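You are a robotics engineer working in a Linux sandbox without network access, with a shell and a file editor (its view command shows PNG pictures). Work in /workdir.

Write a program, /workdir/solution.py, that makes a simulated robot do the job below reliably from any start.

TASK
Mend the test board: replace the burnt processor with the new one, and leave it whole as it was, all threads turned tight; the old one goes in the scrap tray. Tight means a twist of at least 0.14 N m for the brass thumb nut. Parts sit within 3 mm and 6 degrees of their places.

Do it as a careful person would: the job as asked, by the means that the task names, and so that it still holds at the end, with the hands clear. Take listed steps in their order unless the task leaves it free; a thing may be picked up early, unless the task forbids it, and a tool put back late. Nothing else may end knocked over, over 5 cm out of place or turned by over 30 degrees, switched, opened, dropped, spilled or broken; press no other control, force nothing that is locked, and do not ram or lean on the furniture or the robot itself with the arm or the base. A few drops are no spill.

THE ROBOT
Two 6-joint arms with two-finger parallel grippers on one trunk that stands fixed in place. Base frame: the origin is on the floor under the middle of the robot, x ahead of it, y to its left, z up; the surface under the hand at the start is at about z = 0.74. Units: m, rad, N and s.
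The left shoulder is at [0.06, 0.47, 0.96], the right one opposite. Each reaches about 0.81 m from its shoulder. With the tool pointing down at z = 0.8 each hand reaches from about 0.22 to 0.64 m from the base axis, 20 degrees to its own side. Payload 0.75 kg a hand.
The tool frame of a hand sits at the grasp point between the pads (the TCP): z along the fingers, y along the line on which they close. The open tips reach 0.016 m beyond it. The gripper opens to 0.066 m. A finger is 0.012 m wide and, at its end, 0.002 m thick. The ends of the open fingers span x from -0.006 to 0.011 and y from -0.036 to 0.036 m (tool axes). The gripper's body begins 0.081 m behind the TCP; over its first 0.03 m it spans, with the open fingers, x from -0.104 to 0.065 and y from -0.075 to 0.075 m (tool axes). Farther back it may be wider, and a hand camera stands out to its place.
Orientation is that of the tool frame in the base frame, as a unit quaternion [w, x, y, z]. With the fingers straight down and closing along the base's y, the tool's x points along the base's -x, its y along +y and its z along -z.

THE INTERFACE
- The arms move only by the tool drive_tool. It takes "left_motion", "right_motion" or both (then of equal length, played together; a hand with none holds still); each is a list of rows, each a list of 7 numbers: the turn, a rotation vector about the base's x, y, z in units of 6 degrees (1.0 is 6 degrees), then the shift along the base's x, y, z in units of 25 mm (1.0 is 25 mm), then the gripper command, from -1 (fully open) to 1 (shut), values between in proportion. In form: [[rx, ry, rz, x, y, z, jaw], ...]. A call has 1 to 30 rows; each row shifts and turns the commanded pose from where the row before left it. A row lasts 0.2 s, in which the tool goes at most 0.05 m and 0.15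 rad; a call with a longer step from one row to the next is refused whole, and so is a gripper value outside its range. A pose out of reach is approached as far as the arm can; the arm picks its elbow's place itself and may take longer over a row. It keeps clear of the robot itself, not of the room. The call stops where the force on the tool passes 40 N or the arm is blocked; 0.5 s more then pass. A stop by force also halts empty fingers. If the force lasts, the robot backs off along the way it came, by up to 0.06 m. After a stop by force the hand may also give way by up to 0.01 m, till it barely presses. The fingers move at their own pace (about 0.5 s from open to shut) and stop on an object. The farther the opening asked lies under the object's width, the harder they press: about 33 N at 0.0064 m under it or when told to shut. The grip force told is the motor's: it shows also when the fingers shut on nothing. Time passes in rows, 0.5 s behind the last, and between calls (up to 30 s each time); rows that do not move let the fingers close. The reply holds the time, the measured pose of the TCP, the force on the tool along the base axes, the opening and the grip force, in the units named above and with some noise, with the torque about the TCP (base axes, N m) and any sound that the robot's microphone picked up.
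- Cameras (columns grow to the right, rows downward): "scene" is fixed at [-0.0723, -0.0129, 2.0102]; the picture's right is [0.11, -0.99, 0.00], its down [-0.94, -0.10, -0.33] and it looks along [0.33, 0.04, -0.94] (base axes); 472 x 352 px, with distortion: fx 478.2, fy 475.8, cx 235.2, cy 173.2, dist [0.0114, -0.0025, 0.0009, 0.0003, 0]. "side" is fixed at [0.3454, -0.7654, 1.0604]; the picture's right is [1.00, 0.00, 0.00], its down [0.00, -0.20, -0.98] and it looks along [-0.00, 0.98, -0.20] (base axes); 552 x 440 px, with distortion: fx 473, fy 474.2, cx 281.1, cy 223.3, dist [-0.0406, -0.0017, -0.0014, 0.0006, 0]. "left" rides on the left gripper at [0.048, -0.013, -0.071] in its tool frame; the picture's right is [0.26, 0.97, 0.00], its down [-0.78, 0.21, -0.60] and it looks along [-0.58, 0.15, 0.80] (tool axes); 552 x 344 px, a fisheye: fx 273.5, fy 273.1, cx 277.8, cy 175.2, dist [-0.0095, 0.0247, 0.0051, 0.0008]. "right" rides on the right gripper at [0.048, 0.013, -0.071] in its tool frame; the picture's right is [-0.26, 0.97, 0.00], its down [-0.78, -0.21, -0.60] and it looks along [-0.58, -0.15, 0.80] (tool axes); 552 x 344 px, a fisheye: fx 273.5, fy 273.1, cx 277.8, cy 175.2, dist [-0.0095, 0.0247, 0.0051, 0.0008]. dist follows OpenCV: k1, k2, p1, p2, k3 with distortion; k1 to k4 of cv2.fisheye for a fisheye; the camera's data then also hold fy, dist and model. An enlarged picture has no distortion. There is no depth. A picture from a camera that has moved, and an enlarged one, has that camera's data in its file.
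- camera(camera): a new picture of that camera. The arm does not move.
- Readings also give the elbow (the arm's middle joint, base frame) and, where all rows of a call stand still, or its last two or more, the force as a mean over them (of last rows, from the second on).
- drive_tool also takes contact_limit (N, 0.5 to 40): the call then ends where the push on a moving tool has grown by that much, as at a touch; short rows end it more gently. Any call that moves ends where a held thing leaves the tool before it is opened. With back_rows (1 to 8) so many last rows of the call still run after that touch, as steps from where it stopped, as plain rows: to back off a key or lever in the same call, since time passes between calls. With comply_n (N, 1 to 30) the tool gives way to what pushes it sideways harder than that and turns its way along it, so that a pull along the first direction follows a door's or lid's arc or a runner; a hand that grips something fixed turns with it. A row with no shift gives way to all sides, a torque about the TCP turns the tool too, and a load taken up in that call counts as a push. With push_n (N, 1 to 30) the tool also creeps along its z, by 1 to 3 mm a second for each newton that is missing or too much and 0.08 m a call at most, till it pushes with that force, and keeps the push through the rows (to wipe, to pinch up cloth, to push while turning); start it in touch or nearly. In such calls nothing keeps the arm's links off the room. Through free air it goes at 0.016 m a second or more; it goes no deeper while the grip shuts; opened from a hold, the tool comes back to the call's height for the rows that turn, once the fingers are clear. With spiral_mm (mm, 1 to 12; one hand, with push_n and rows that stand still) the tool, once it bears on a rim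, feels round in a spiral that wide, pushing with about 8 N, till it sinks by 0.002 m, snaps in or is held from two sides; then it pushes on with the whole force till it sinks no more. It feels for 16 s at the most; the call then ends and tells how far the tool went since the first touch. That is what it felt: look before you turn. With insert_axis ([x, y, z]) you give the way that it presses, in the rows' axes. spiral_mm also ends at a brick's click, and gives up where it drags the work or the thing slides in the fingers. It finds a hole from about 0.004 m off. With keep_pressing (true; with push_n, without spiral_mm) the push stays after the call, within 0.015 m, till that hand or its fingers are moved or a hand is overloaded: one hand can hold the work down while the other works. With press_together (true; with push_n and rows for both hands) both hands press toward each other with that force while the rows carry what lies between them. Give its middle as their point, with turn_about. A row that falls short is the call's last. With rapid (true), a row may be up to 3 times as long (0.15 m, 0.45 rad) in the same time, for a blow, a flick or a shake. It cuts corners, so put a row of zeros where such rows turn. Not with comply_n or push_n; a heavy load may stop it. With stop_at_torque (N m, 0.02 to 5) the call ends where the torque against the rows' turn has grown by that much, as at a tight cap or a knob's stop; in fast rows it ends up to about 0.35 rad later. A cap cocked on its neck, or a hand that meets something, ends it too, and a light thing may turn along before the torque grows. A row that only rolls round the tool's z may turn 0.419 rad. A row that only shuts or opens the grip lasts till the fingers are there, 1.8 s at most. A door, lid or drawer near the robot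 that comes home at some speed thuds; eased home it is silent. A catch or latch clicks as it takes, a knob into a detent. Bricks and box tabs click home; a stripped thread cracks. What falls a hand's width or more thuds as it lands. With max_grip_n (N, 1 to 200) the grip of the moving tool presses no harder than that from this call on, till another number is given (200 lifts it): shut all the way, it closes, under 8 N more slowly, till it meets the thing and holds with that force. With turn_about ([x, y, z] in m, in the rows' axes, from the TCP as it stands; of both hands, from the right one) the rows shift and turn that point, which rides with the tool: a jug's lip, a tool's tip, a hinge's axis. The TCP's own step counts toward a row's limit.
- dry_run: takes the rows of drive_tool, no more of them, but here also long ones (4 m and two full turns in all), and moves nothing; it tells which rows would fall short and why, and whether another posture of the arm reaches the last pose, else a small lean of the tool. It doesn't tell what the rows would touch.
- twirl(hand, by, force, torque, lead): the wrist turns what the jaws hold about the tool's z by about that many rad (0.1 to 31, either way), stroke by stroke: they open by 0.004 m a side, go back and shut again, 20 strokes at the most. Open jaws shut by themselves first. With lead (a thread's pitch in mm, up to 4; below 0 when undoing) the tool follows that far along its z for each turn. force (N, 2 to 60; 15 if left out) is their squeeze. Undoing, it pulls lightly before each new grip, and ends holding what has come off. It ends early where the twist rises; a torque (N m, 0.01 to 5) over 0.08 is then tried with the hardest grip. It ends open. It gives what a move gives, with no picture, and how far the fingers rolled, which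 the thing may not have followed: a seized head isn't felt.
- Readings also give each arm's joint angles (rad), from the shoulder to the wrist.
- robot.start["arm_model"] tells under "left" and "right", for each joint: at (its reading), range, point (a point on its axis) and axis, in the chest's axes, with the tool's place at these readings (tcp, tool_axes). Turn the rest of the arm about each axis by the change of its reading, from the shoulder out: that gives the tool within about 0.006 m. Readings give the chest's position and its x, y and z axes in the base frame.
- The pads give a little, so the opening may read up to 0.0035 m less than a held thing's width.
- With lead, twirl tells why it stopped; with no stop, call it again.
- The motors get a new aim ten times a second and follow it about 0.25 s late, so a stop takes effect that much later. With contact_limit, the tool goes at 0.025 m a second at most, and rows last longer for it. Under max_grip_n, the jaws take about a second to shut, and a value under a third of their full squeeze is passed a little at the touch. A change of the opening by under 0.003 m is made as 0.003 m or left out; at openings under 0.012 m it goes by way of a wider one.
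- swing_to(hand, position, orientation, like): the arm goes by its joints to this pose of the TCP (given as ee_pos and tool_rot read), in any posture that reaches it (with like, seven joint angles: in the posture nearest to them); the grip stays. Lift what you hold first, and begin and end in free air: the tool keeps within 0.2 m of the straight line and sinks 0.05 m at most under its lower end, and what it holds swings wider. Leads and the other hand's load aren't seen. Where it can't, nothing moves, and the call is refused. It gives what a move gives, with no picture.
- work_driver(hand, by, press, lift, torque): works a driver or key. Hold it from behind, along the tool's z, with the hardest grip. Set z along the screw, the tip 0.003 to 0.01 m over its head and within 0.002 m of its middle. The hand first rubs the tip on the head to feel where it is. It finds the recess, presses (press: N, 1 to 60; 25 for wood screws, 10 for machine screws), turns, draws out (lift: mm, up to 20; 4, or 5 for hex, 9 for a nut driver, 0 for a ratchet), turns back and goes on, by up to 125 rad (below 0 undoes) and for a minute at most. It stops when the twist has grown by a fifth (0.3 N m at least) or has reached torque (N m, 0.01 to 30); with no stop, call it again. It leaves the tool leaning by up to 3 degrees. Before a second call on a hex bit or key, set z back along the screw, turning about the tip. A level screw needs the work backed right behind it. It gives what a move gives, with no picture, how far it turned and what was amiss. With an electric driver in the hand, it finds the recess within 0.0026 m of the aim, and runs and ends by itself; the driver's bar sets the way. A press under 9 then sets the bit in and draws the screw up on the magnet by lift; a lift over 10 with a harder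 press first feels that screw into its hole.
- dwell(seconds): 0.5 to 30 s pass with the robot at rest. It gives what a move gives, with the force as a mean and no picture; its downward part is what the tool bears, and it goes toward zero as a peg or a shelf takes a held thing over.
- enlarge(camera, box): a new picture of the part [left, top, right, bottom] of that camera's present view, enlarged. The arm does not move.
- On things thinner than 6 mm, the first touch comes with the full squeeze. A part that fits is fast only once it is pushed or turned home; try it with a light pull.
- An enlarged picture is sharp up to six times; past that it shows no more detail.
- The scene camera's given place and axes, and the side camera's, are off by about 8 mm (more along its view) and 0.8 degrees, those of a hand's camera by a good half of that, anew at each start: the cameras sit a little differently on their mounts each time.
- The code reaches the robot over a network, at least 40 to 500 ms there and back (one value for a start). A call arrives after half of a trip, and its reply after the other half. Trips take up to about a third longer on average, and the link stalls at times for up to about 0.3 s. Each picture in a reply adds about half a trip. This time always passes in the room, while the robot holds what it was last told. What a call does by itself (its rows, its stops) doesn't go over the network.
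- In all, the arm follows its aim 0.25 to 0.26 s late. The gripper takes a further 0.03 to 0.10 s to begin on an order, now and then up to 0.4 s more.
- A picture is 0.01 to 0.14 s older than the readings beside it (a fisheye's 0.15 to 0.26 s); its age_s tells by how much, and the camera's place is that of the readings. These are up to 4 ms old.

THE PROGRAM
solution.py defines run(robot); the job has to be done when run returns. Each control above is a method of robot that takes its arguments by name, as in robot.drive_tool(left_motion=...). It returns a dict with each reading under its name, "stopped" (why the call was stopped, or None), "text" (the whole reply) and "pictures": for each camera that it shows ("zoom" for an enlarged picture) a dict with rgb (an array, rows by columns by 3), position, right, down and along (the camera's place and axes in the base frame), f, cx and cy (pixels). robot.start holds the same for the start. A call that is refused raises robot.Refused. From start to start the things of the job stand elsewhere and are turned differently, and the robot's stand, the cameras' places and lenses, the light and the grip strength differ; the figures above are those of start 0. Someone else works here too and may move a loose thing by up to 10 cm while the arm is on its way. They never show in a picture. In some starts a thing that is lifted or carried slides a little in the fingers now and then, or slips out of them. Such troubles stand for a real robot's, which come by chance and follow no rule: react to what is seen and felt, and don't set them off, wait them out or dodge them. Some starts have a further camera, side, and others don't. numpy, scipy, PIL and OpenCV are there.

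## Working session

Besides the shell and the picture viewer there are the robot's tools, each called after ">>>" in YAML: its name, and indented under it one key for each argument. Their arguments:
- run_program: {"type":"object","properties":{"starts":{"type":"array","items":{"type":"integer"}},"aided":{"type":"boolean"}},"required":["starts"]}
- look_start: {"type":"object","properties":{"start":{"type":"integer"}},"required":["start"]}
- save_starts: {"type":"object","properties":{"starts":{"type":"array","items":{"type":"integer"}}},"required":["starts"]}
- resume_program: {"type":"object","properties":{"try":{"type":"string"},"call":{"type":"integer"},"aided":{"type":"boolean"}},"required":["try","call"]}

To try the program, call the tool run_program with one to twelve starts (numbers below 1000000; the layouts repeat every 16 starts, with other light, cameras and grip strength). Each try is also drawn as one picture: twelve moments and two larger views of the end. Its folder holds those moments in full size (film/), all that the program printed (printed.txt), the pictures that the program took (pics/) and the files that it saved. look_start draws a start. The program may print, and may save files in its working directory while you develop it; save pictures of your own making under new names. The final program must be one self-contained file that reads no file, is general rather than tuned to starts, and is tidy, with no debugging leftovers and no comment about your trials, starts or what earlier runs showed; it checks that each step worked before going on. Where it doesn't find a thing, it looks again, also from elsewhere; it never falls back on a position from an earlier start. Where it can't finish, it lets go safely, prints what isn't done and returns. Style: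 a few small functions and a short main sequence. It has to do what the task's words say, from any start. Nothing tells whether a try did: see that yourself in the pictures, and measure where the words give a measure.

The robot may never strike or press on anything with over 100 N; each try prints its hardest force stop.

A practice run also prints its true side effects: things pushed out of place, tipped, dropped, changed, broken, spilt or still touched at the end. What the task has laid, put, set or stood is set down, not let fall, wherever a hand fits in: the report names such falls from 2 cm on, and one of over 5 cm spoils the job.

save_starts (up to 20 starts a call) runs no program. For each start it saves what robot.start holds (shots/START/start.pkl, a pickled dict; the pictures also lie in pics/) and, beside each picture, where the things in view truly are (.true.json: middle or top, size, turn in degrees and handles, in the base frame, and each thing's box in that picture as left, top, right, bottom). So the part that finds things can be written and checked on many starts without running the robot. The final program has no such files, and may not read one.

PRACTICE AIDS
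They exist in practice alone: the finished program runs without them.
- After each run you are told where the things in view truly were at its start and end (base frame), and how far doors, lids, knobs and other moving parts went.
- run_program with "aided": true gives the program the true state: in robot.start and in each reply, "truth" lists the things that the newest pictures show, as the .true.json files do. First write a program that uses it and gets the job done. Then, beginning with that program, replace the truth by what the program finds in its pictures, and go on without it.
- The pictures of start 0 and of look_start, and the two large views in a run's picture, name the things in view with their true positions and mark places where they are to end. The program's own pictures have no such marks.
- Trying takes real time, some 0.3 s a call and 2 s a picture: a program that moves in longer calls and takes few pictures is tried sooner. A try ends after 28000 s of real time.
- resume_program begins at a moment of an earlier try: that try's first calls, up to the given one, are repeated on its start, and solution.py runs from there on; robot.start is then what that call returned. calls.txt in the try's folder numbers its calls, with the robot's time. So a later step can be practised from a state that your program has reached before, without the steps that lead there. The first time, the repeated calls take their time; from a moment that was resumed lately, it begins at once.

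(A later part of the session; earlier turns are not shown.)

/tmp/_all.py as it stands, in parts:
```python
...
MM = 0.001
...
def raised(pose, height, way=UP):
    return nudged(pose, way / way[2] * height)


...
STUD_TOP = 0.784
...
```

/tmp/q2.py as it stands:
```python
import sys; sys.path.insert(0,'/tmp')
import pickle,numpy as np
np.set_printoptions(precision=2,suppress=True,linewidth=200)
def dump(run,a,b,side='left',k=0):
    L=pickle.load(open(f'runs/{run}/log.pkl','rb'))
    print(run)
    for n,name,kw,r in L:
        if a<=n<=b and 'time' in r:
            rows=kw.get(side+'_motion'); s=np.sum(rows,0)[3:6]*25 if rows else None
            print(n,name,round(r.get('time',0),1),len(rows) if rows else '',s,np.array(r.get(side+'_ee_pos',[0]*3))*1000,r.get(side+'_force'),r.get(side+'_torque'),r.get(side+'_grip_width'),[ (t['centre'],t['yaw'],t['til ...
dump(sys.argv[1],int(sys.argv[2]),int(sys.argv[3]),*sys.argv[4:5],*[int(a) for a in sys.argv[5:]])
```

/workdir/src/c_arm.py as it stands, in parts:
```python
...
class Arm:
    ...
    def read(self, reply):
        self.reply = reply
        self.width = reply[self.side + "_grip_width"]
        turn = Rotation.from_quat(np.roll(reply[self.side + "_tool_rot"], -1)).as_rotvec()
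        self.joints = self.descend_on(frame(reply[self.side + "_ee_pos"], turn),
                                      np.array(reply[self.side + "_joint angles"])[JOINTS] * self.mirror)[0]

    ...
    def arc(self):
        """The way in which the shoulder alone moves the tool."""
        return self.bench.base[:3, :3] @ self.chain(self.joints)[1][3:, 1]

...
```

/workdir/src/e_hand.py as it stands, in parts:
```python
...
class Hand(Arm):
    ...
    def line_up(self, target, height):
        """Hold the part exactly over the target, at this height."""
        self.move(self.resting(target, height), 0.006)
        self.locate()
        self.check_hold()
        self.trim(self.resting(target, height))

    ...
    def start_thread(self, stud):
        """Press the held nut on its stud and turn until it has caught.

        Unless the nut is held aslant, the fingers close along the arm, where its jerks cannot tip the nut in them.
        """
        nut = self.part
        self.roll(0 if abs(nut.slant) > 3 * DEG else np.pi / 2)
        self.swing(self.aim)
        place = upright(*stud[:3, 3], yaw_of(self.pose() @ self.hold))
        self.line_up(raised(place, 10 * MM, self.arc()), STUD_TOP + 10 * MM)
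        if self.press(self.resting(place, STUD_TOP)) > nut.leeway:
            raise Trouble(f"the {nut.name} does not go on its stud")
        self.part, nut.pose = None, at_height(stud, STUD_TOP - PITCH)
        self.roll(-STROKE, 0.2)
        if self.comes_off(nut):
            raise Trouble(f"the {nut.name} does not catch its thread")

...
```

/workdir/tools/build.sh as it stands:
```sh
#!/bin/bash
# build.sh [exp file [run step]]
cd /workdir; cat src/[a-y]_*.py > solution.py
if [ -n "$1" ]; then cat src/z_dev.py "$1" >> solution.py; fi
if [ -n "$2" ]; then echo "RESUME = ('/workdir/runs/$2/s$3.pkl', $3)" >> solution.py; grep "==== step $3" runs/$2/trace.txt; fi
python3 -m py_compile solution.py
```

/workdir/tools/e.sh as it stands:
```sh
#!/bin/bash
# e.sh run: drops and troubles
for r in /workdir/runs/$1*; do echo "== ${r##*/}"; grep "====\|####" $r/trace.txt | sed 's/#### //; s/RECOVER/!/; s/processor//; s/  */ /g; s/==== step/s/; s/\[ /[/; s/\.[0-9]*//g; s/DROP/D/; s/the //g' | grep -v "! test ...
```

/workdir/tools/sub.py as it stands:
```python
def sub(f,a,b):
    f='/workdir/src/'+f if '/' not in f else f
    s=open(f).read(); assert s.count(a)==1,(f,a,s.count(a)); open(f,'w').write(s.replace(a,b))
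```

>>> run_program:
  starts: [266,267,282,283]
  aided: true

```text
start 266: the program ran to its end; ended at 1974 s after 1525 calls; force stops 1, the hardest at 40 N; side effects: none; picture: runs/088_start266/film.png
truly, at the start (base frame, m): new processor middle [0.315, -0.034, 0.755], turned -96.0 degrees; finned aluminium block middle [0.462, 0.062, 0.78], turned -90.0 degrees; black clamp bar middle [0.462, 0.062, 0.773], turned -90.0 degrees; brass thumb nut middle [0.462, 0.122, 0.788], turned -90.0 degrees; brass thumb nut middle [0.462, 0.002, 0.788], turned -90.0 degrees; rig scrap top [0.487, -0.138, 0.744], turned -90.0 degrees; pink chip rest middle [0.315, -0.034, 0.746], turned -96.0 degrees; scrap tray middle [0.487, -0.138, 0.751], turned -90.0 degrees; black blower middle [0.317, -0.315, 0.745], turned -98.0 degrees; disk caddy middle [0.437, -0.313, 0.745], turned -87.0 degrees; pink chip rest middle [0.312, 0.267, 0.746], turned -90.0 degrees; copper heat pipe middle [0.547, -0.408, 0.753], turned -90.0 degrees; swab tube middle [0.365, 0.457, 0.781], turned -90.0 degrees; blue main board middle [0.377, -0.46, 0.748], turned -88.0 degrees; pink cooler rest middle [0.547, -0.41, 0.748], turned -90.0 degrees
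truly, at the end (base frame, m): new processor middle [0.315, -0.034, 0.755], turned -96.0 degrees; finned aluminium block middle [0.462, 0.062, 0.78], turned -90.0 degrees; black clamp bar middle [0.462, 0.062, 0.774], turned -90.0 degrees; brass thumb nut middle [0.462, 0.122, 0.788], turned -90.0 degrees; brass thumb nut middle [0.298, 0.036, 0.75], turned -109.0 degrees; rig scrap top [0.488, -0.142, 0.744], turned -87.0 degrees; yellow dusting brush middle [0.365, 0.57, 0.785], turned -90.0 degrees; swab tube middle [0.365, 0.457, 0.781], turned -90.0 degrees; green swab lid middle [0.365, 0.513, 0.748], turned -90.0 degrees; orange spray cap middle [0.365, 0.625, 0.752], turned -90.0 degrees; blue main board middle [0.377, -0.46, 0.748], turned -88.0 degrees; black blower middle [0.317, -0.315, 0.745], turned -98.0 degrees; pink chip rest middle [0.312, 0.267, 0.746], turned -90.0 degrees; disk caddy middle [0.437, -0.313, 0.745], turned -87.0 degrees; pink cooler rest middle [0.547, -0.41, 0.748], turned -90.0 degrees; copper heat pipe middle [0.547, -0.408, 0.753], turned -90.0 degrees
DONE

start 267: the program ran to its end; ended at 1369 s after 1169 calls; force stops 0; side effects: none; picture: runs/088_start267/film.png
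truly, at the start (base frame, m): new processor middle [0.302, 0.016, 0.755], turned -81.0 degrees; finned aluminium block middle [0.462, 0.062, 0.78], turned -90.0 degrees; black clamp bar middle [0.462, 0.062, 0.773], turned -90.0 degrees; brass thumb nut middle [0.462, 0.122, 0.788], turned -90.0 degrees; brass thumb nut middle [0.462, 0.002, 0.788], turned -90.0 degrees; rig scrap top [0.487, -0.138, 0.744], turned -90.0 degrees; pink chip rest middle [0.312, 0.267, 0.746], turned -90.0 degrees; pink chip rest middle [0.302, 0.016, 0.746], turned -81.0 degrees; swab tube middle [0.365, 0.457, 0.781], turned -90.0 degrees; black blower middle [0.317, -0.315, 0.745], turned -98.0 degrees; scrap tray middle [0.487, -0.138, 0.751], turned -90.0 degrees; disk caddy middle [0.437, -0.313, 0.745], turned -87.0 degrees; green swab lid middle [0.365, 0.513, 0.748], turned -90.0 degrees; yellow dusting brush middle [0.365, 0.57, 0.785], turned -90.0 degrees
truly, at the end (base frame, m): new processor middle [0.302, 0.016, 0.755], turned -81.0 degrees; finned aluminium block middle [0.462, 0.062, 0.78], turned -90.0 degrees; black clamp bar middle [0.462, 0.062, 0.774], turned -90.0 degrees; brass thumb nut middle [0.462, 0.122, 0.788], turned -90.0 degrees; brass thumb nut middle [0.319, -0.043, 0.75], turned 115.0 degrees; rig scrap top [0.487, -0.138, 0.744], turned -90.0 degrees; yellow dusting brush middle [0.365, 0.57, 0.785], turned -90.0 degrees; swab tube middle [0.365, 0.457, 0.781], turned -90.0 degrees; green swab lid middle [0.365, 0.513, 0.748], turned -90.0 degrees; blue main board middle [0.377, -0.46, 0.748], turned -88.0 degrees; orange spray cap middle [0.365, 0.625, 0.752], turned -90.0 degrees; blue spray bottle middle [0.365, 0.685, 0.793], turned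 -90.0 degrees; black blower middle [0.317, -0.315, 0.745], turned -98.0 degrees; disk caddy middle [0.437, -0.313, 0.745], turned -87.0 degrees; pink chip rest middle [0.312, 0.267, 0.746], turned -90.0 degrees; pink cooler rest middle [0.547, -0.41, 0.748], turned -90.0 degrees
DONE

start 282: the program ran to its end; ended at 2058 s after 1486 calls; force stops 1, the hardest at 40 N; side effects: none; picture: runs/088_start282/film.png
truly, at the start (base frame, m): new processor middle [0.315, -0.034, 0.755], turned -96.0 degrees; finned aluminium block middle [0.462, 0.062, 0.78], turned -90.0 degrees; black clamp bar middle [0.462, 0.062, 0.773], turned -90.0 degrees; brass thumb nut middle [0.462, 0.122, 0.788], turned -90.0 degrees; brass thumb nut middle [0.462, 0.002, 0.788], turned -90.0 degrees; rig scrap top [0.487, -0.138, 0.744], turned -90.0 degrees; pink chip rest middle [0.315, -0.034, 0.746], turned -96.0 degrees; pink chip rest middle [0.312, 0.267, 0.746], turned -90.0 degrees; scrap tray middle [0.487, -0.138, 0.751], turned -90.0 degrees; black blower middle [0.317, -0.315, 0.745], turned -98.0 degrees; disk caddy middle [0.437, -0.313, 0.745], turned -87.0 degrees; swab tube middle [0.365, 0.457, 0.781], turned -90.0 degrees; test board leaflet middle [0.72, 0.113, 0.873], turned -90.0 degrees; copper heat pipe middle [0.547, -0.408, 0.753], turned -90.0 degrees; blue main board middle [0.377, -0.46, 0.748], turned -88.0 degrees
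truly, at the end (base frame, m): new processor middle [0.315, -0.034, 0.755], turned -96.0 degrees; finned aluminium block middle [0.462, 0.062, 0.78], turned -90.0 degrees; black clamp bar middle [0.462, 0.062, 0.774], turned -90.0 degrees; brass thumb nut middle [0.462, 0.122, 0.788], turned -90.0 degrees; brass thumb nut middle [0.509, -0.068, 0.751], turned 29.0 degrees; rig scrap top [0.487, -0.138, 0.744], turned -90.0 degrees; yellow dusting brush middle [0.365, 0.57, 0.785], turned -90.0 degrees; swab tube middle [0.365, 0.457, 0.781], turned -90.0 degrees; green swab lid middle [0.365, 0.513, 0.748], turned -90.0 degrees; blue main board middle [0.377, -0.46, 0.748], turned -88.0 degrees; orange spray cap middle [0.365, 0.625, 0.752], turned -90.0 degrees; blue spray bottle middle [0.365, 0.685, 0.793], turned -90.0 degrees; black blower middle [0.317, -0.315, 0.745], turned -98.0 degrees; pink chip rest middle [0.312, 0.267, 0.746], turned -90.0 degrees; disk caddy middle [0.437, -0.313, 0.745], turned -87.0 degrees; pink cooler rest middle [0.547, -0.41, 0.748], turned -90.0 degrees
DONE

start 283: the program ran to its end; ended at 1323 s after 1138 calls; force stops 0; side effects: none; picture: runs/088_start283/film.png
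truly, at the start (base frame, m): new processor middle [0.302, 0.016, 0.755], turned -81.0 degrees; finned aluminium block middle [0.462, 0.062, 0.78], turned -90.0 degrees; black clamp bar middle [0.462, 0.062, 0.773], turned -90.0 degrees; brass thumb nut middle [0.462, 0.122, 0.788], turned -90.0 degrees; brass thumb nut middle [0.462, 0.002, 0.788], turned -90.0 degrees; rig scrap top [0.487, -0.138, 0.744], turned -90.0 degrees; scrap tray middle [0.487, -0.138, 0.751], turned -90.0 degrees; disk caddy middle [0.437, -0.313, 0.745], turned -87.0 degrees; black blower middle [0.317, -0.315, 0.745], turned -98.0 degrees; pink chip rest middle [0.302, 0.016, 0.746], turned -81.0 degrees; test board leaflet middle [0.693, -0.077, 0.873], turned -91.0 degrees; pink chip rest middle [0.312, 0.267, 0.746], turned -90.0 degrees; copper heat pipe middle [0.547, -0.408, 0.753], turned -90.0 degrees; pink cooler rest middle [0.547, -0.41, 0.748], turned -90.0 degrees; blue main board middle [0.377, -0.46, 0.748], turned -88.0 degrees; swab tube middle [0.365, 0.457, 0.781], turned -90.0 degrees
truly, at the end (base frame, m): new processor middle [0.302, 0.016, 0.755], turned -81.0 degrees; finned aluminium block middle [0.462, 0.062, 0.78], turned -90.0 degrees; black clamp bar middle [0.462, 0.062, 0.774], turned -90.0 degrees; brass thumb nut middle [0.462, 0.122, 0.788], turned -90.0 degrees; brass thumb nut middle [0.358, -0.063, 0.75], turned 56.0 degrees; rig scrap top [0.487, -0.138, 0.744], turned -90.0 degrees; yellow dusting brush middle [0.365, 0.57, 0.785], turned -90.0 degrees; swab tube middle [0.365, 0.457, 0.781], turned -90.0 degrees; green swab lid middle [0.365, 0.513, 0.748], turned -90.0 degrees; orange spray cap middle [0.365, 0.625, 0.752], turned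 -90.0 degrees; blue main board middle [0.377, -0.46, 0.748], turned -88.0 degrees; blue spray bottle middle [0.365, 0.685, 0.793], turned -90.0 degrees; black blower middle [0.317, -0.315, 0.745], turned -98.0 degrees; pink chip rest middle [0.312, 0.267, 0.746], turned -90.0 degrees; disk caddy middle [0.437, -0.313, 0.745], turned -87.0 degrees; pink cooler rest middle [0.547, -0.41, 0.748], turned -90.0 degrees
DONE
```

```bash
cd /workdir; bash tools/e.sh 088 90 | grep -v "TRY . ok" | cut -c1-110; grep -c "TRY R ok" runs/088*/trace.txt; for r in runs/088*; do echo "${r#runs/}: $(grep -A3 'comes_off: True' $r/trace.txt | awk '/comes_off: True/{h=$0; sub(/.* t/,"",h); h=180-h; w=1} /fit: (right|left) nut/{if(w){t=$NF; gsub(/[t)]/,"",t); printf "%s/%.0f ", t, h; w=0}}')"; done; python3 /tmp/pulls.py 088 | grep -v "^088" ; python3 /tmp/pulls.py 088 | sed -n '3,5p;19,21p'
```

```text
== 088_start266

s2 692 ! right nut is not as it should be
s2 882 ! stopped in row 1 (left hand): force on tool passed its limit at 40 N (readings are 
== 088_start267

s2 439 ! stopped in row 9 (right hand): held thing left tool; commanded pose is now measured
s21142 ! right nut does not catch its thread
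== 088_start282

s2 389 ! something is in way at right nut
s2 691 ! stopped in row 1 (left hand): force on tool passed its limit at 40 N (readings are 
s2 980 ! right nut is not as it should be
s21476 ! stopped in row 1 (left hand): held thing left tool; commanded pose is now measured 
== 088_start283

s2 638 ! something is in way at right nut
runs/088_start266/trace.txt:9
runs/088_start267/trace.txt:8
runs/088_start282/trace.txt:8
runs/088_start283/trace.txt:9
088_start266: 6/7 4/6 39/6 14/6 2/6 12/6 7/6 7/6 6/7 
088_start267: 4/9 16/8 17/8 7/8 8/8 8/8 6/9 5/9 7/9 
088_start282: 15/8 11/6 44/6 27/7 4/7 7/7 4/6 7/7 2/6 
088_start283: 6/9 16/8 0/8 17/8 8/9 16/8 20/8 3/9 6/8 13/8 
38 58
true, lowest force
true, pulls [ 0 21 17] rise pct [5.1 5.3 5.6 6.4 7.3 8.5] force [-7.5 -7.2 -6.6 -6.  -5.3 -3.8]
false, highest rise
false, pulls [ 0 47 10  1] rise pct [-0.1  0.   0.1  0.3  0.4  1.1  1.3] force [-20.6 -20.3 -18.8 -16.3 -14.8 -12.9 -12.5]
088_start283 365 F0 10.9 (3.0,-6) (5.7,-8) -> (12.9,-4)
088_start266 648 F0 2.5 (2.9,-6) (5.8,-7) -> (13.3,-5)
088_start282 167 F0 2.9 (5.6,-7) -> (15.3,-6)
088_start283 621 F0 7.9 (1.1,-19) (1.3,8) -> (-0.2,8)
088_start266 95 F0 -0.5 (1.2,-16) (1.1,1) -> (1.0,1)
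088_start266 644 F0 6.4 (1.2,-19) (1.0,9) -> (0.1,5)
```

```bash
cd /workdir && for s in 266:692 266:882 267:439 267:1142 282:389 282:691 282:980 282:1476 283:638; do r=${s%:*}; n=${s#*:}; echo "== $s"; awk -v n=$n '$1>=n-28 && $1<=n' runs/088_start$r/trace.txt | grep -v "xx\|RECOVER\|!!" | tail -5 | sed 's/T:(0,60,38 y0 t0)//; s/right nut//' | cut -c1-150; done
```

```text
== 266:692
 678 find:  [-163.1  -23.9    0.6] y-5.8 t0.0  (-164,-24,0 y167 t0)
 679 find: scrap tray [  25.5 -200.5    0. ] y-90.0 t0.0 T:(25,-200,0 y0 t0)
 680 find:  [-163.1  -23.9    0.6] y-5.8 t0.0  (-164,-24,0 y167 t0)
 686 fit:  [-163.7  -24.3   -0.1] y-5.8 t0.6 d[-1.2  0.4 -0.8] m0.96 of 1  (-164,-24,0 y167 t0)
 692 fit: FAIL  [-163.7  -24.3   -0.1] y-5.8 t0.0 d[-0. -0.  0.] m0.00 of 1  (-127,46,0 y240 t90)
== 266:882
 875 press: -1.3 l [ -0.3 -59.4  65.4] y-47.0 t172.3 F[ 6.4 -7.5 10.8] w20.4 g32.6 off [ 0.2  0.2 -1.3]
 876 roll: q-2.89 lag 11 T0.08 z62.8 w20.5
 878 comes_off: False l [ -1.3 -59.4  62.7] y149.5 t173.5 F[ 6.7 -7.7  7.7] w20.5 g33.5
 878 #### TRY R ok (0,-60,42 y65 t0)
 880 roll: q2.89 lag -11 T-0.07 z61.4 w20.1
== 267:439
 433 sink: -0.2,-0.6,18.3 -0.5,-0.6,15.7 0.4,0.0,14.5 0.2,0.2,12.9 0.1,0.1,10.9 -0.0,0.2,9.4 -0.3,-0.3,6.0 -0.3,-0.4,4.8 0.2,-0.0,2.8 -0.2,-0.1,0.5 F4
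 433 lower: r [ -60.3 -150.1   24.6] y45.4 t170.9 F[-6.6 -7.7  4.3] w34.0 g0.1 off [-0.3 -0.2  0.5]
 435 close_on: r [ -58.8 -149.1   25.1] y45.5 t170.6 F[-1.4  0.5  0.7] w20.0 g33.3
 437 fit:  [ -58.8 -149.1   26.9] y0.4 t0.6 d[ 0.4  0.4 -0.2] m0.99 of 1  (-58,-149,26 y148 t0)
 437 check_hold: [ 3.3  0.1 24.3] tilt [-9.6 -0.4]
== 267:1142
1126 fit:  [  0.8 -58.5  45.3] y10.7 t12.8 d[1.9 2.6 0.1] m0.96 of 1  (0,-60,41 y7 t13)
1126 check_hold: [-2.5 -0.  24.2] tilt [3.5 0.1]
1139 press: -1.4 r [ -3.4 -64.9  67.3] y55.1 t171.7 F[ 6.1  6.2 10.4] w20.0 g33.1 off [ 0.4 -0.2 -1.4]
1140 roll: q-2.90 lag 3 T-0.01 z68.7 w20.0
1142 comes_off: True r [ -1.1 -62.   76. ] y-111.8 t171.9 F[ 7.   8.3 -6.4] w20.0 g32.8
== 282:389
 378 fit:  [-202.9  -54.    31.1] y0.2 t8.8 d[-0.2  1.2  2.8] m0.81 of 15  (-204,-52,20 y131 t41)
 378 check_hold: [ 7.9 -0.  16.2] tilt [18.2 -2.9]
 380 fit:  [-201.3  -58.    22.2] y0.3 t1.0 d[-0.1  0.2 -0.1] m0.75 of 15  (-204,-56,11 y132 t32)
 380 check_hold: [ 7.7 -0.1 16.1] tilt [18.9 -2.8]
 389 sink: 1.0,-4.1,27.6 1.1,-4.2,27.7 1.5,-4.7,28.6 1.7,-4.8,28.4 2.1,-5.7,27.0 0.8,-2.1,23.8 0.2,-0.9,22.6 0.2,-0.8,22.1 0.1,-0.8,22.0 F6.9
== 282:691
 672 roll: q-0.01 lag -5 T-0.01 z77.4 w20.2
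 677 fit:  [ -0.1 -58.7  47.4] y0.8 t0.7 d[ 0.1 -0.1 -0.2] m0.89 of 1  (0,-59,47 y-3 t0)
 677 check_hold: [ 1.9 -0.  21.6] tilt [-6.9  0.5]
 688 press: -0.8 l [ -0.5 -59.4  65. ] y-44.5 t172.6 F[-6.5  8.   6.2] w20.2 g33.4 off [ 0.3 -0.  -0.8]
 689 roll: q-2.89 lag 7 T0.01 z63.2 w20.2
== 282:980
 966 find:  [-201.2  -57.3    1.8] y0.3 t0.0  (-201,-58,0 y136 t0)
 967 find: scrap tray [  26.  -200.2    0. ] y-90.0 t0.0 T:(25,-200,0 y0 t0)
 968 find:  [-201.2  -57.6    1.8] y0.3 t0.0  (-201,-58,0 y136 t0)
 974 fit:  [-202.   -58.     0.8] y0.7 t0.7 d[-1.3  0.6 -1. ] m0.99 of 1  (-201,-58,0 y136 t0)
 980 fit: FAIL  [-202.   -58.     0.8] y0.7 t0.0 d[ 0. -0.  0.] m0.00 of 1  (-148,-3,0 y-44 t180)
== 282:1476
1469 press: -1.1 l [ -0.3 -59.3  66.6] y-44.4 t171.9 F[ 9.2 -9.8 10.2] w20.6 g32.9 off [ 0.4  0.2 -1.1]
1470 roll: q-2.89 lag 15 T0.04 z63.8 w20.6
1472 comes_off: False l [ -1.1 -59.2  63.8] y149.6 t172.2 F[ 13.6 -15.4   6.4] w20.6 g32.8
1472 #### TRY R ok (0,-60,42 y178 t0)
1474 roll: q2.89 lag -9 T-0.07 z62.8 w20.6
== 283:638
 633 fit:  [ -56.5 -145.    30.5] y0.1 t5.8 d[-1.3 -1.3  0.2] m0.93 of 1  (-56,-142,19 y-33 t27)
 633 check_hold: [-2.1  2.2 13.8] tilt [23.4 -0.6]
 635 fit:  [ -55.5 -145.7    8.8] y-0.3 t3.1 d[-0.8 -0.6 -0.1] m0.95 of 1  (-55,-142,-3 y-32 t33)
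 635 check_hold: [-3.1  2.1 13.5] tilt [26.  -0.4]
 638 sink: 0.1,-1.8,12.0 0.6,-1.0,12.1 1.2,-0.4,11.8 F13.3
```

```bash
cd /workdir && python3 /tmp/q2.py 088_start266 685 692 left 1 | cut -c1-190; python3 /tmp/q2.py 088_start282 973 980 left 1 | cut -c1-190; python3 /tmp/q2.py 088_start267 435 439 right 1 | cut -c1-190;  python3 /tmp/q2.py 088_start282 1472 1476 left 1 | cut -c1-190; python3 /tmp/tq.py 088_start266 878 881 left;  python3 /tmp/tq.py 088_start282 688 690 left
```

```text
088_start266
687 drive_tool 902.1 4 [ -2.79   4.93 -28.64] [293.7  51.3 826.7] [6.0, -10.3, -4.0] [0.16, 0.19, 0.02] 0.0341 [([0.298, 0.038, 0.75], 77.0, 0)]
688 swing_to 903.0  None [292.7  52.4 826.2] [-1.8, 2.1, -2.6] [-0.21, -0.19, -0.03] 0.0341 [([0.298, 0.038, 0.75], 77.0, 0)]
689 drive_tool 904.8 6 [  6.32  -5.1  -46.43] [297.7  47.7 785.9] [-3.5, 7.1, 3.4] [0.26, 0.14, -0.03] 0.0341 [([0.335, 0.108, 0.751], 150.0, 90)]
690 dwell 905.9  None [298.   47.5 785.7] [-4.1, 6.8, 3.7] [0.28, 0.14, -0.05] 0.0341 [([0.335, 0.108, 0.751], 150.0, 90)]
088_start282
975 drive_tool 1368.9 3 [ -2.47   2.21 -26.77] [255.3  17.  826.1] [6.1, -11.9, -3.9] [0.19, 0.19, 0.07] 0.034 [([0.261, 0.004, 0.75], 46.0, 0)]
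976 swing_to 1369.9  None [255.8  17.1 826. ] [0.5, -1.1, -1.8] [-0.24, -0.05, 0.0] 0.034 [([0.261, 0.004, 0.75], 46.0, 0)]
977 drive_tool 1371.8 6 [  6.59  -5.4  -46.75] [258.9  12.2 784.6] [-4.1, 8.4, 4.0] [0.22, 0.19, 0.06] 0.034 [([0.314, 0.059, 0.75], -134.0, 180)]
978 dwell 1373.0  None [259.1  12.  784.6] [-3.1, 8.0, 2.7] [0.21, 0.21, 0.04] 0.034 [([0.314, 0.059, 0.75], -134.0, 180)]
088_start267
435 drive_tool 529.5 1 [0. 0. 0.] [403.6 -86.8 763.7] [-1.4, 0.5, 0.7] [-0.18, 0.19, -0.05] 0.02 [([0.404, -0.086, 0.751], 58.0, 0)]
436 drive_tool 531.1 5 [ 1.9   1.85 38.33] [403.4 -87.3 790.1] [0.3, 0.4, -7.7] [0.14, -0.27, 0.06] 0.02 [([0.404, -0.087, 0.777], 58.0, 0)]
438 drive_tool 534.5 9 [-4.68 84.15 -6.71] [402.7  -1.3 796.9] [-0.8, -1.9, -0.1] [0.3, -0.11, 0.0] 0.0 [([0.362, -0.057, 0.751], -111.0, 90)]
439 swing_to 535.3  None [402.6  -1.5 796.9] [-1.8, -4.7, -1.3] [0.26, -0.09, -0.01] 0.0 [([0.362, -0.057, 0.751], -111.0, 90)]
088_start282
1472 drive_tool 2029.6 1 [ -5.96   4.34 -33.14] [462.7   8.4 805.6] [13.6, -15.4, 6.4] [0.23, 0.22, 0.04] 0.0206 [([0.462, 0.002, 0.793], 88.0, 0)]
1473 drive_tool 2036.3 30 [ 0.12  0.06 -0.  ] [463.2  10.7 805. ] [-12.2, 14.5, 5.6] [-0.15, -0.15, -0.06] 0.0206 [([0.462, 0.004, 0.794], 13.0, 12)]
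1474 drive_tool 2038.2 5 [-0.09 -0.02 -0.  ] [461.9  10.8 804.7] [4.4, -4.7, 10.8] [0.26, 0.28, -0.07] 0.0206 [([0.461, 0.005, 0.794], 60.0, 14)]
1475 drive_tool 2039.9 1 [ 5.26 -1.91 31.91] [461.4   8.7 813.7] [-0.9, 1.4, -0.5] [-0.01, 0.11, 0.0] 0.0 [([0.509, -0.068, 0.751], 29.0, 90)]
1476 swing_to 2040.9  None [460.9   9.2 813.7] [-7.1, 7.7, -2.2] [-0.27, -0.12, 0.01] 0.0 [([0.509, -0.068, 0.751], 29.0, 90)]
878 drive q [1085.4  634.1   65.  1305.8] aim-q [-2.4 -2.6 -3.3  0.7] tau [-5.93 -4.56  0.26 -1.83] F [6.7, -7.7, 7.7] z 0.8049
879 drive q [1085.   638.4   57.8 1307.5] aim-q [-1.2 -8.7  3.8 -0. ] tau [-6.28 -3.63 -0.09 -0.69] F [1.3, -1.3, 9.6] z 0.8036
880 drive q [1085.   638.3   61.8 1311.6] aim-q [-1.7 -7.7 -0.2 -4.7] tau [-7.39 -4.77 -0.11 -1.19] F [5.3, -4.6, 11.0] z 0.8036
881 drive q [1086.7  624.9   56.3 1330.2] aim-q [-50.8  -3.8   5.3  -4.1] tau [1.13 1.81 0.03 1.57] F [-5.4, 4.8, 0.2] z 0.8064
rise/mm [-0.   -1.1  -1.17 -0.03  2.27  0.13]
688 drive q [1086.5  625.5   62.1 1315.8] aim-q [  2.3 -12.1   3.4   5. ] tau [-2.27  0.44 -0.13  1.85] F [-6.5, 8.0, 6.2] z 0.8067
689 drive q [1099.7  604.7   67.2 1328.9] aim-q [-11.9  10.6  -1.6  -9. ] tau [-7.29 -5.78 -0.05 -2.56] F [9.6, -9.8, 9.0] z 0.805
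690 drive q [1091.3  621.3   65.  1317.1] aim-q [-41.6 -34.9   2.8  27.4] tau [ 0.71  0.3  -0.1   0.1 ] F [1.7, -0.8, -0.9] z 0.8051
rise/mm [-0.   -1.12 -1.14 -0.04  2.26  0.15]
```

```bash
cd /workdir && cat tools/fits.py; awk '$1>=622 && $1<=633' runs/088_start283/trace.txt | sed 's/T:(0,60,38 y0 t0)//; s/right nut//' | cut -c1-150
```

```text
# fits.py run idx... : draw fits
import sys
exec(open('/workdir/tools/devlib.py').read())
CL={'left nut':Nut,'right nut':Nut,'finned block':Block,'scrap tray':Tray,'clamp bar':Bar}
def draw(e,pose=None,size=400):
    v=mkview(e['view']); im=np.ascontiguousarray(v.rgb.astype(np.uint8)); c=CL.get(e['name'],Chip); c=c.__new__(c); c.pose=e['guess']
    for p,col in ((e['guess'],(0,128,255)),(e['pose'] if pose is None else pose,(255,0,255))):
        for f in c.faces: cv2.polylines(im,[cv2.convexHull((v.project(carry(p,f))*8).astype(np.int32))],True,col,1,cv2.LINE_AA,3)
    for h in e['args'][-1]: cv2.polylines(im,[cv2.convexHull(np.clip(v.project(h),-3000,3000).astype(np.int32))],True,(0,255,0),1)
    im=cv2.resize(im,None,fx=size/max(im.shape),fy=size/max(im.shape),interpolation=cv2.INTER_AREA); cv2.putText(im,f"{e['n']} m{e['match']:.2f}",(3,14),0,.5,(0,255,0)); return im
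if __name__=='__main__':
    V=pickle.load(open(glob.glob(f'/workdir/runs/{sys.argv[1]}*/views.pkl')[0],'rb'))
    sel=[V[i] if i<0 else min(V,key=lambda e:abs(e['n']-i)) for i in map(int,sys.argv[2:])]
    show([draw(e) for e in sel],4)
 623 roll: q2.89 lag -14 T-0.08 z63.9 w20.3
 624 comes_off: True r [ -4.4 -63.8  69.2] y-139.5 t171.9 F[ 2.2  1.8 -6.7] w20.3 g33.0
 626 fit:  [ -2.1 -64.4  64.8] y1.1 t10.4 d[-1.7 -3.4  5.6] m0.72 of 15  (-3,-62,56 y-34 t16)
 626 check_hold: [-0.5  2.1 14.5] tilt [18.  -1.1]
 633 fit:  [ -56.5 -145.    30.5] y0.1 t5.8 d[-1.3 -1.3  0.2] m0.93 of 1  (-56,-142,19 y-33 t27)
 633 check_hold: [-2.1  2.2 13.8] tilt [23.4 -0.6]
```

```bash
cd /workdir && python3 tools/fits.py 088_start283 626 633 && cp /tmp/m.png /tmp/m1.png && python3 tools/fits.py 088_start282 372 378 && python3 -c "
import cv2,numpy as np
a,b=cv2.imread('/tmp/m1.png'),cv2.imread('/tmp/m.png'); h=min(a.shape[0],b.shape[0]); cv2.imwrite('/tmp/m.png',cv2.resize(np.hstack([a[:h],b[:h]]),None,fx=.8,fy=.8))"
```

```text
(no output)
```

View /tmp/m.png

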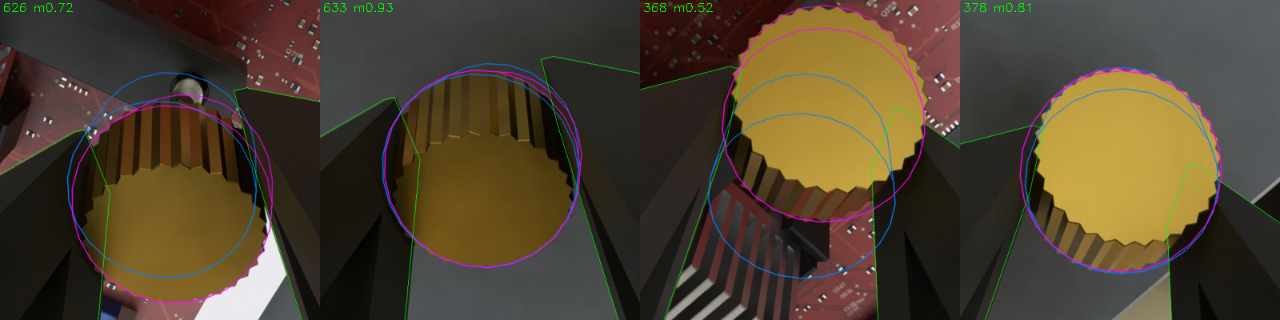

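```bash
cd /workdir && for r in runs/087* runs/088*; do echo "${r#runs/}: $(grep -B6 'press:' $r/trace.txt | awk '/fit: right nut/{s=$0; sub(/.*\) \(/,"",s); split(s,a,/[, ]/); p=z; z=a[3]} /press:/{printf "%s ", z}')   carry: $(grep -B3 -E 'roll: q-?(0.0|1.5)' $r/trace.txt | awk '/fit: right nut/{s=$0; sub(/.*\) \(/,"",s); split(s,a,/[, ]/); z=a[3]} /roll: q-?(0.0|1.5)/{if(z>45)printf "%s ", z; z=0}')"; done
```

```text
087_start262: 54 52 51 50 51 51 52 51 51 51 51 51    carry: 56 55 55 56 54 52 54 54 54 52 54 52 
087_start266: 53 52 50 48 50 54 55 51 46 47 55 50    carry: 58 50 55 58 55 56 53 52 60 59 55 55 
087_start267: 50 48 50 50 51 55 50 50 50 50 51 51    carry: 52 54 54 55 53 54 55 54 55 54 56 56 
087_start282: 54 49 48 50 51 50 51 42 51 47 49 50    carry: 56 57 55 54 51 55 56 57 50 55 54 55 
087_start283: 53 52 47 50 50 50 50 48 57 55 51 53    carry: 52 54 53 53 52 53 53 53 52 54 54 54 
087_start288: 53 51 51 51 52 52 51 51 51 51 54 52    carry: 55 56 55 56 55 56 56 55 55 57 56 55 
088_start266: 52 47 47 51 47 51 49 50 56    carry: 58 59 55 56 59 51 55 54 57 
088_start267: 50 50 51 50 51 55 53 53 41    carry: 53 54 54 54 55 53 54 54 54 
088_start282: 50 51 50 47 57 53 50 48 57    carry: 55 54 54 55 53 51 53 55 55 
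088_start283: 50 50 50 50 50 50 54 53 50    carry: 52 55 55 54 51 54 55 54 56 
```

```bash
cd /workdir && python3 - <<'E'
exec(open('/workdir/tools/sub.py').read())
sub('e_hand.py','''        self.line_up(raised(place, 10 * MM, self.arc()), STUD_TOP + 10 * MM)
''','''        self.line_up(raised(place, nut.headroom, self.arc()), STUD_TOP + nut.headroom)
''')
E
cat exp/full.py; cp -r src bak/src_089; bash tools/build.sh exp/full.py
```

```text
RESUME = None
def experiment(robot):
    job, first = (load_state(RESUME[0]), RESUME[1]) if RESUME else (Job(robot), 0)
    for k, (_, step) in list(enumerate(job.steps()))[first:]:
        if k: save_state(job, k)
        tr(f'==== step {k}')
        if not job.persist(step): return print('FAILED at', k)
    print('DONE')
```

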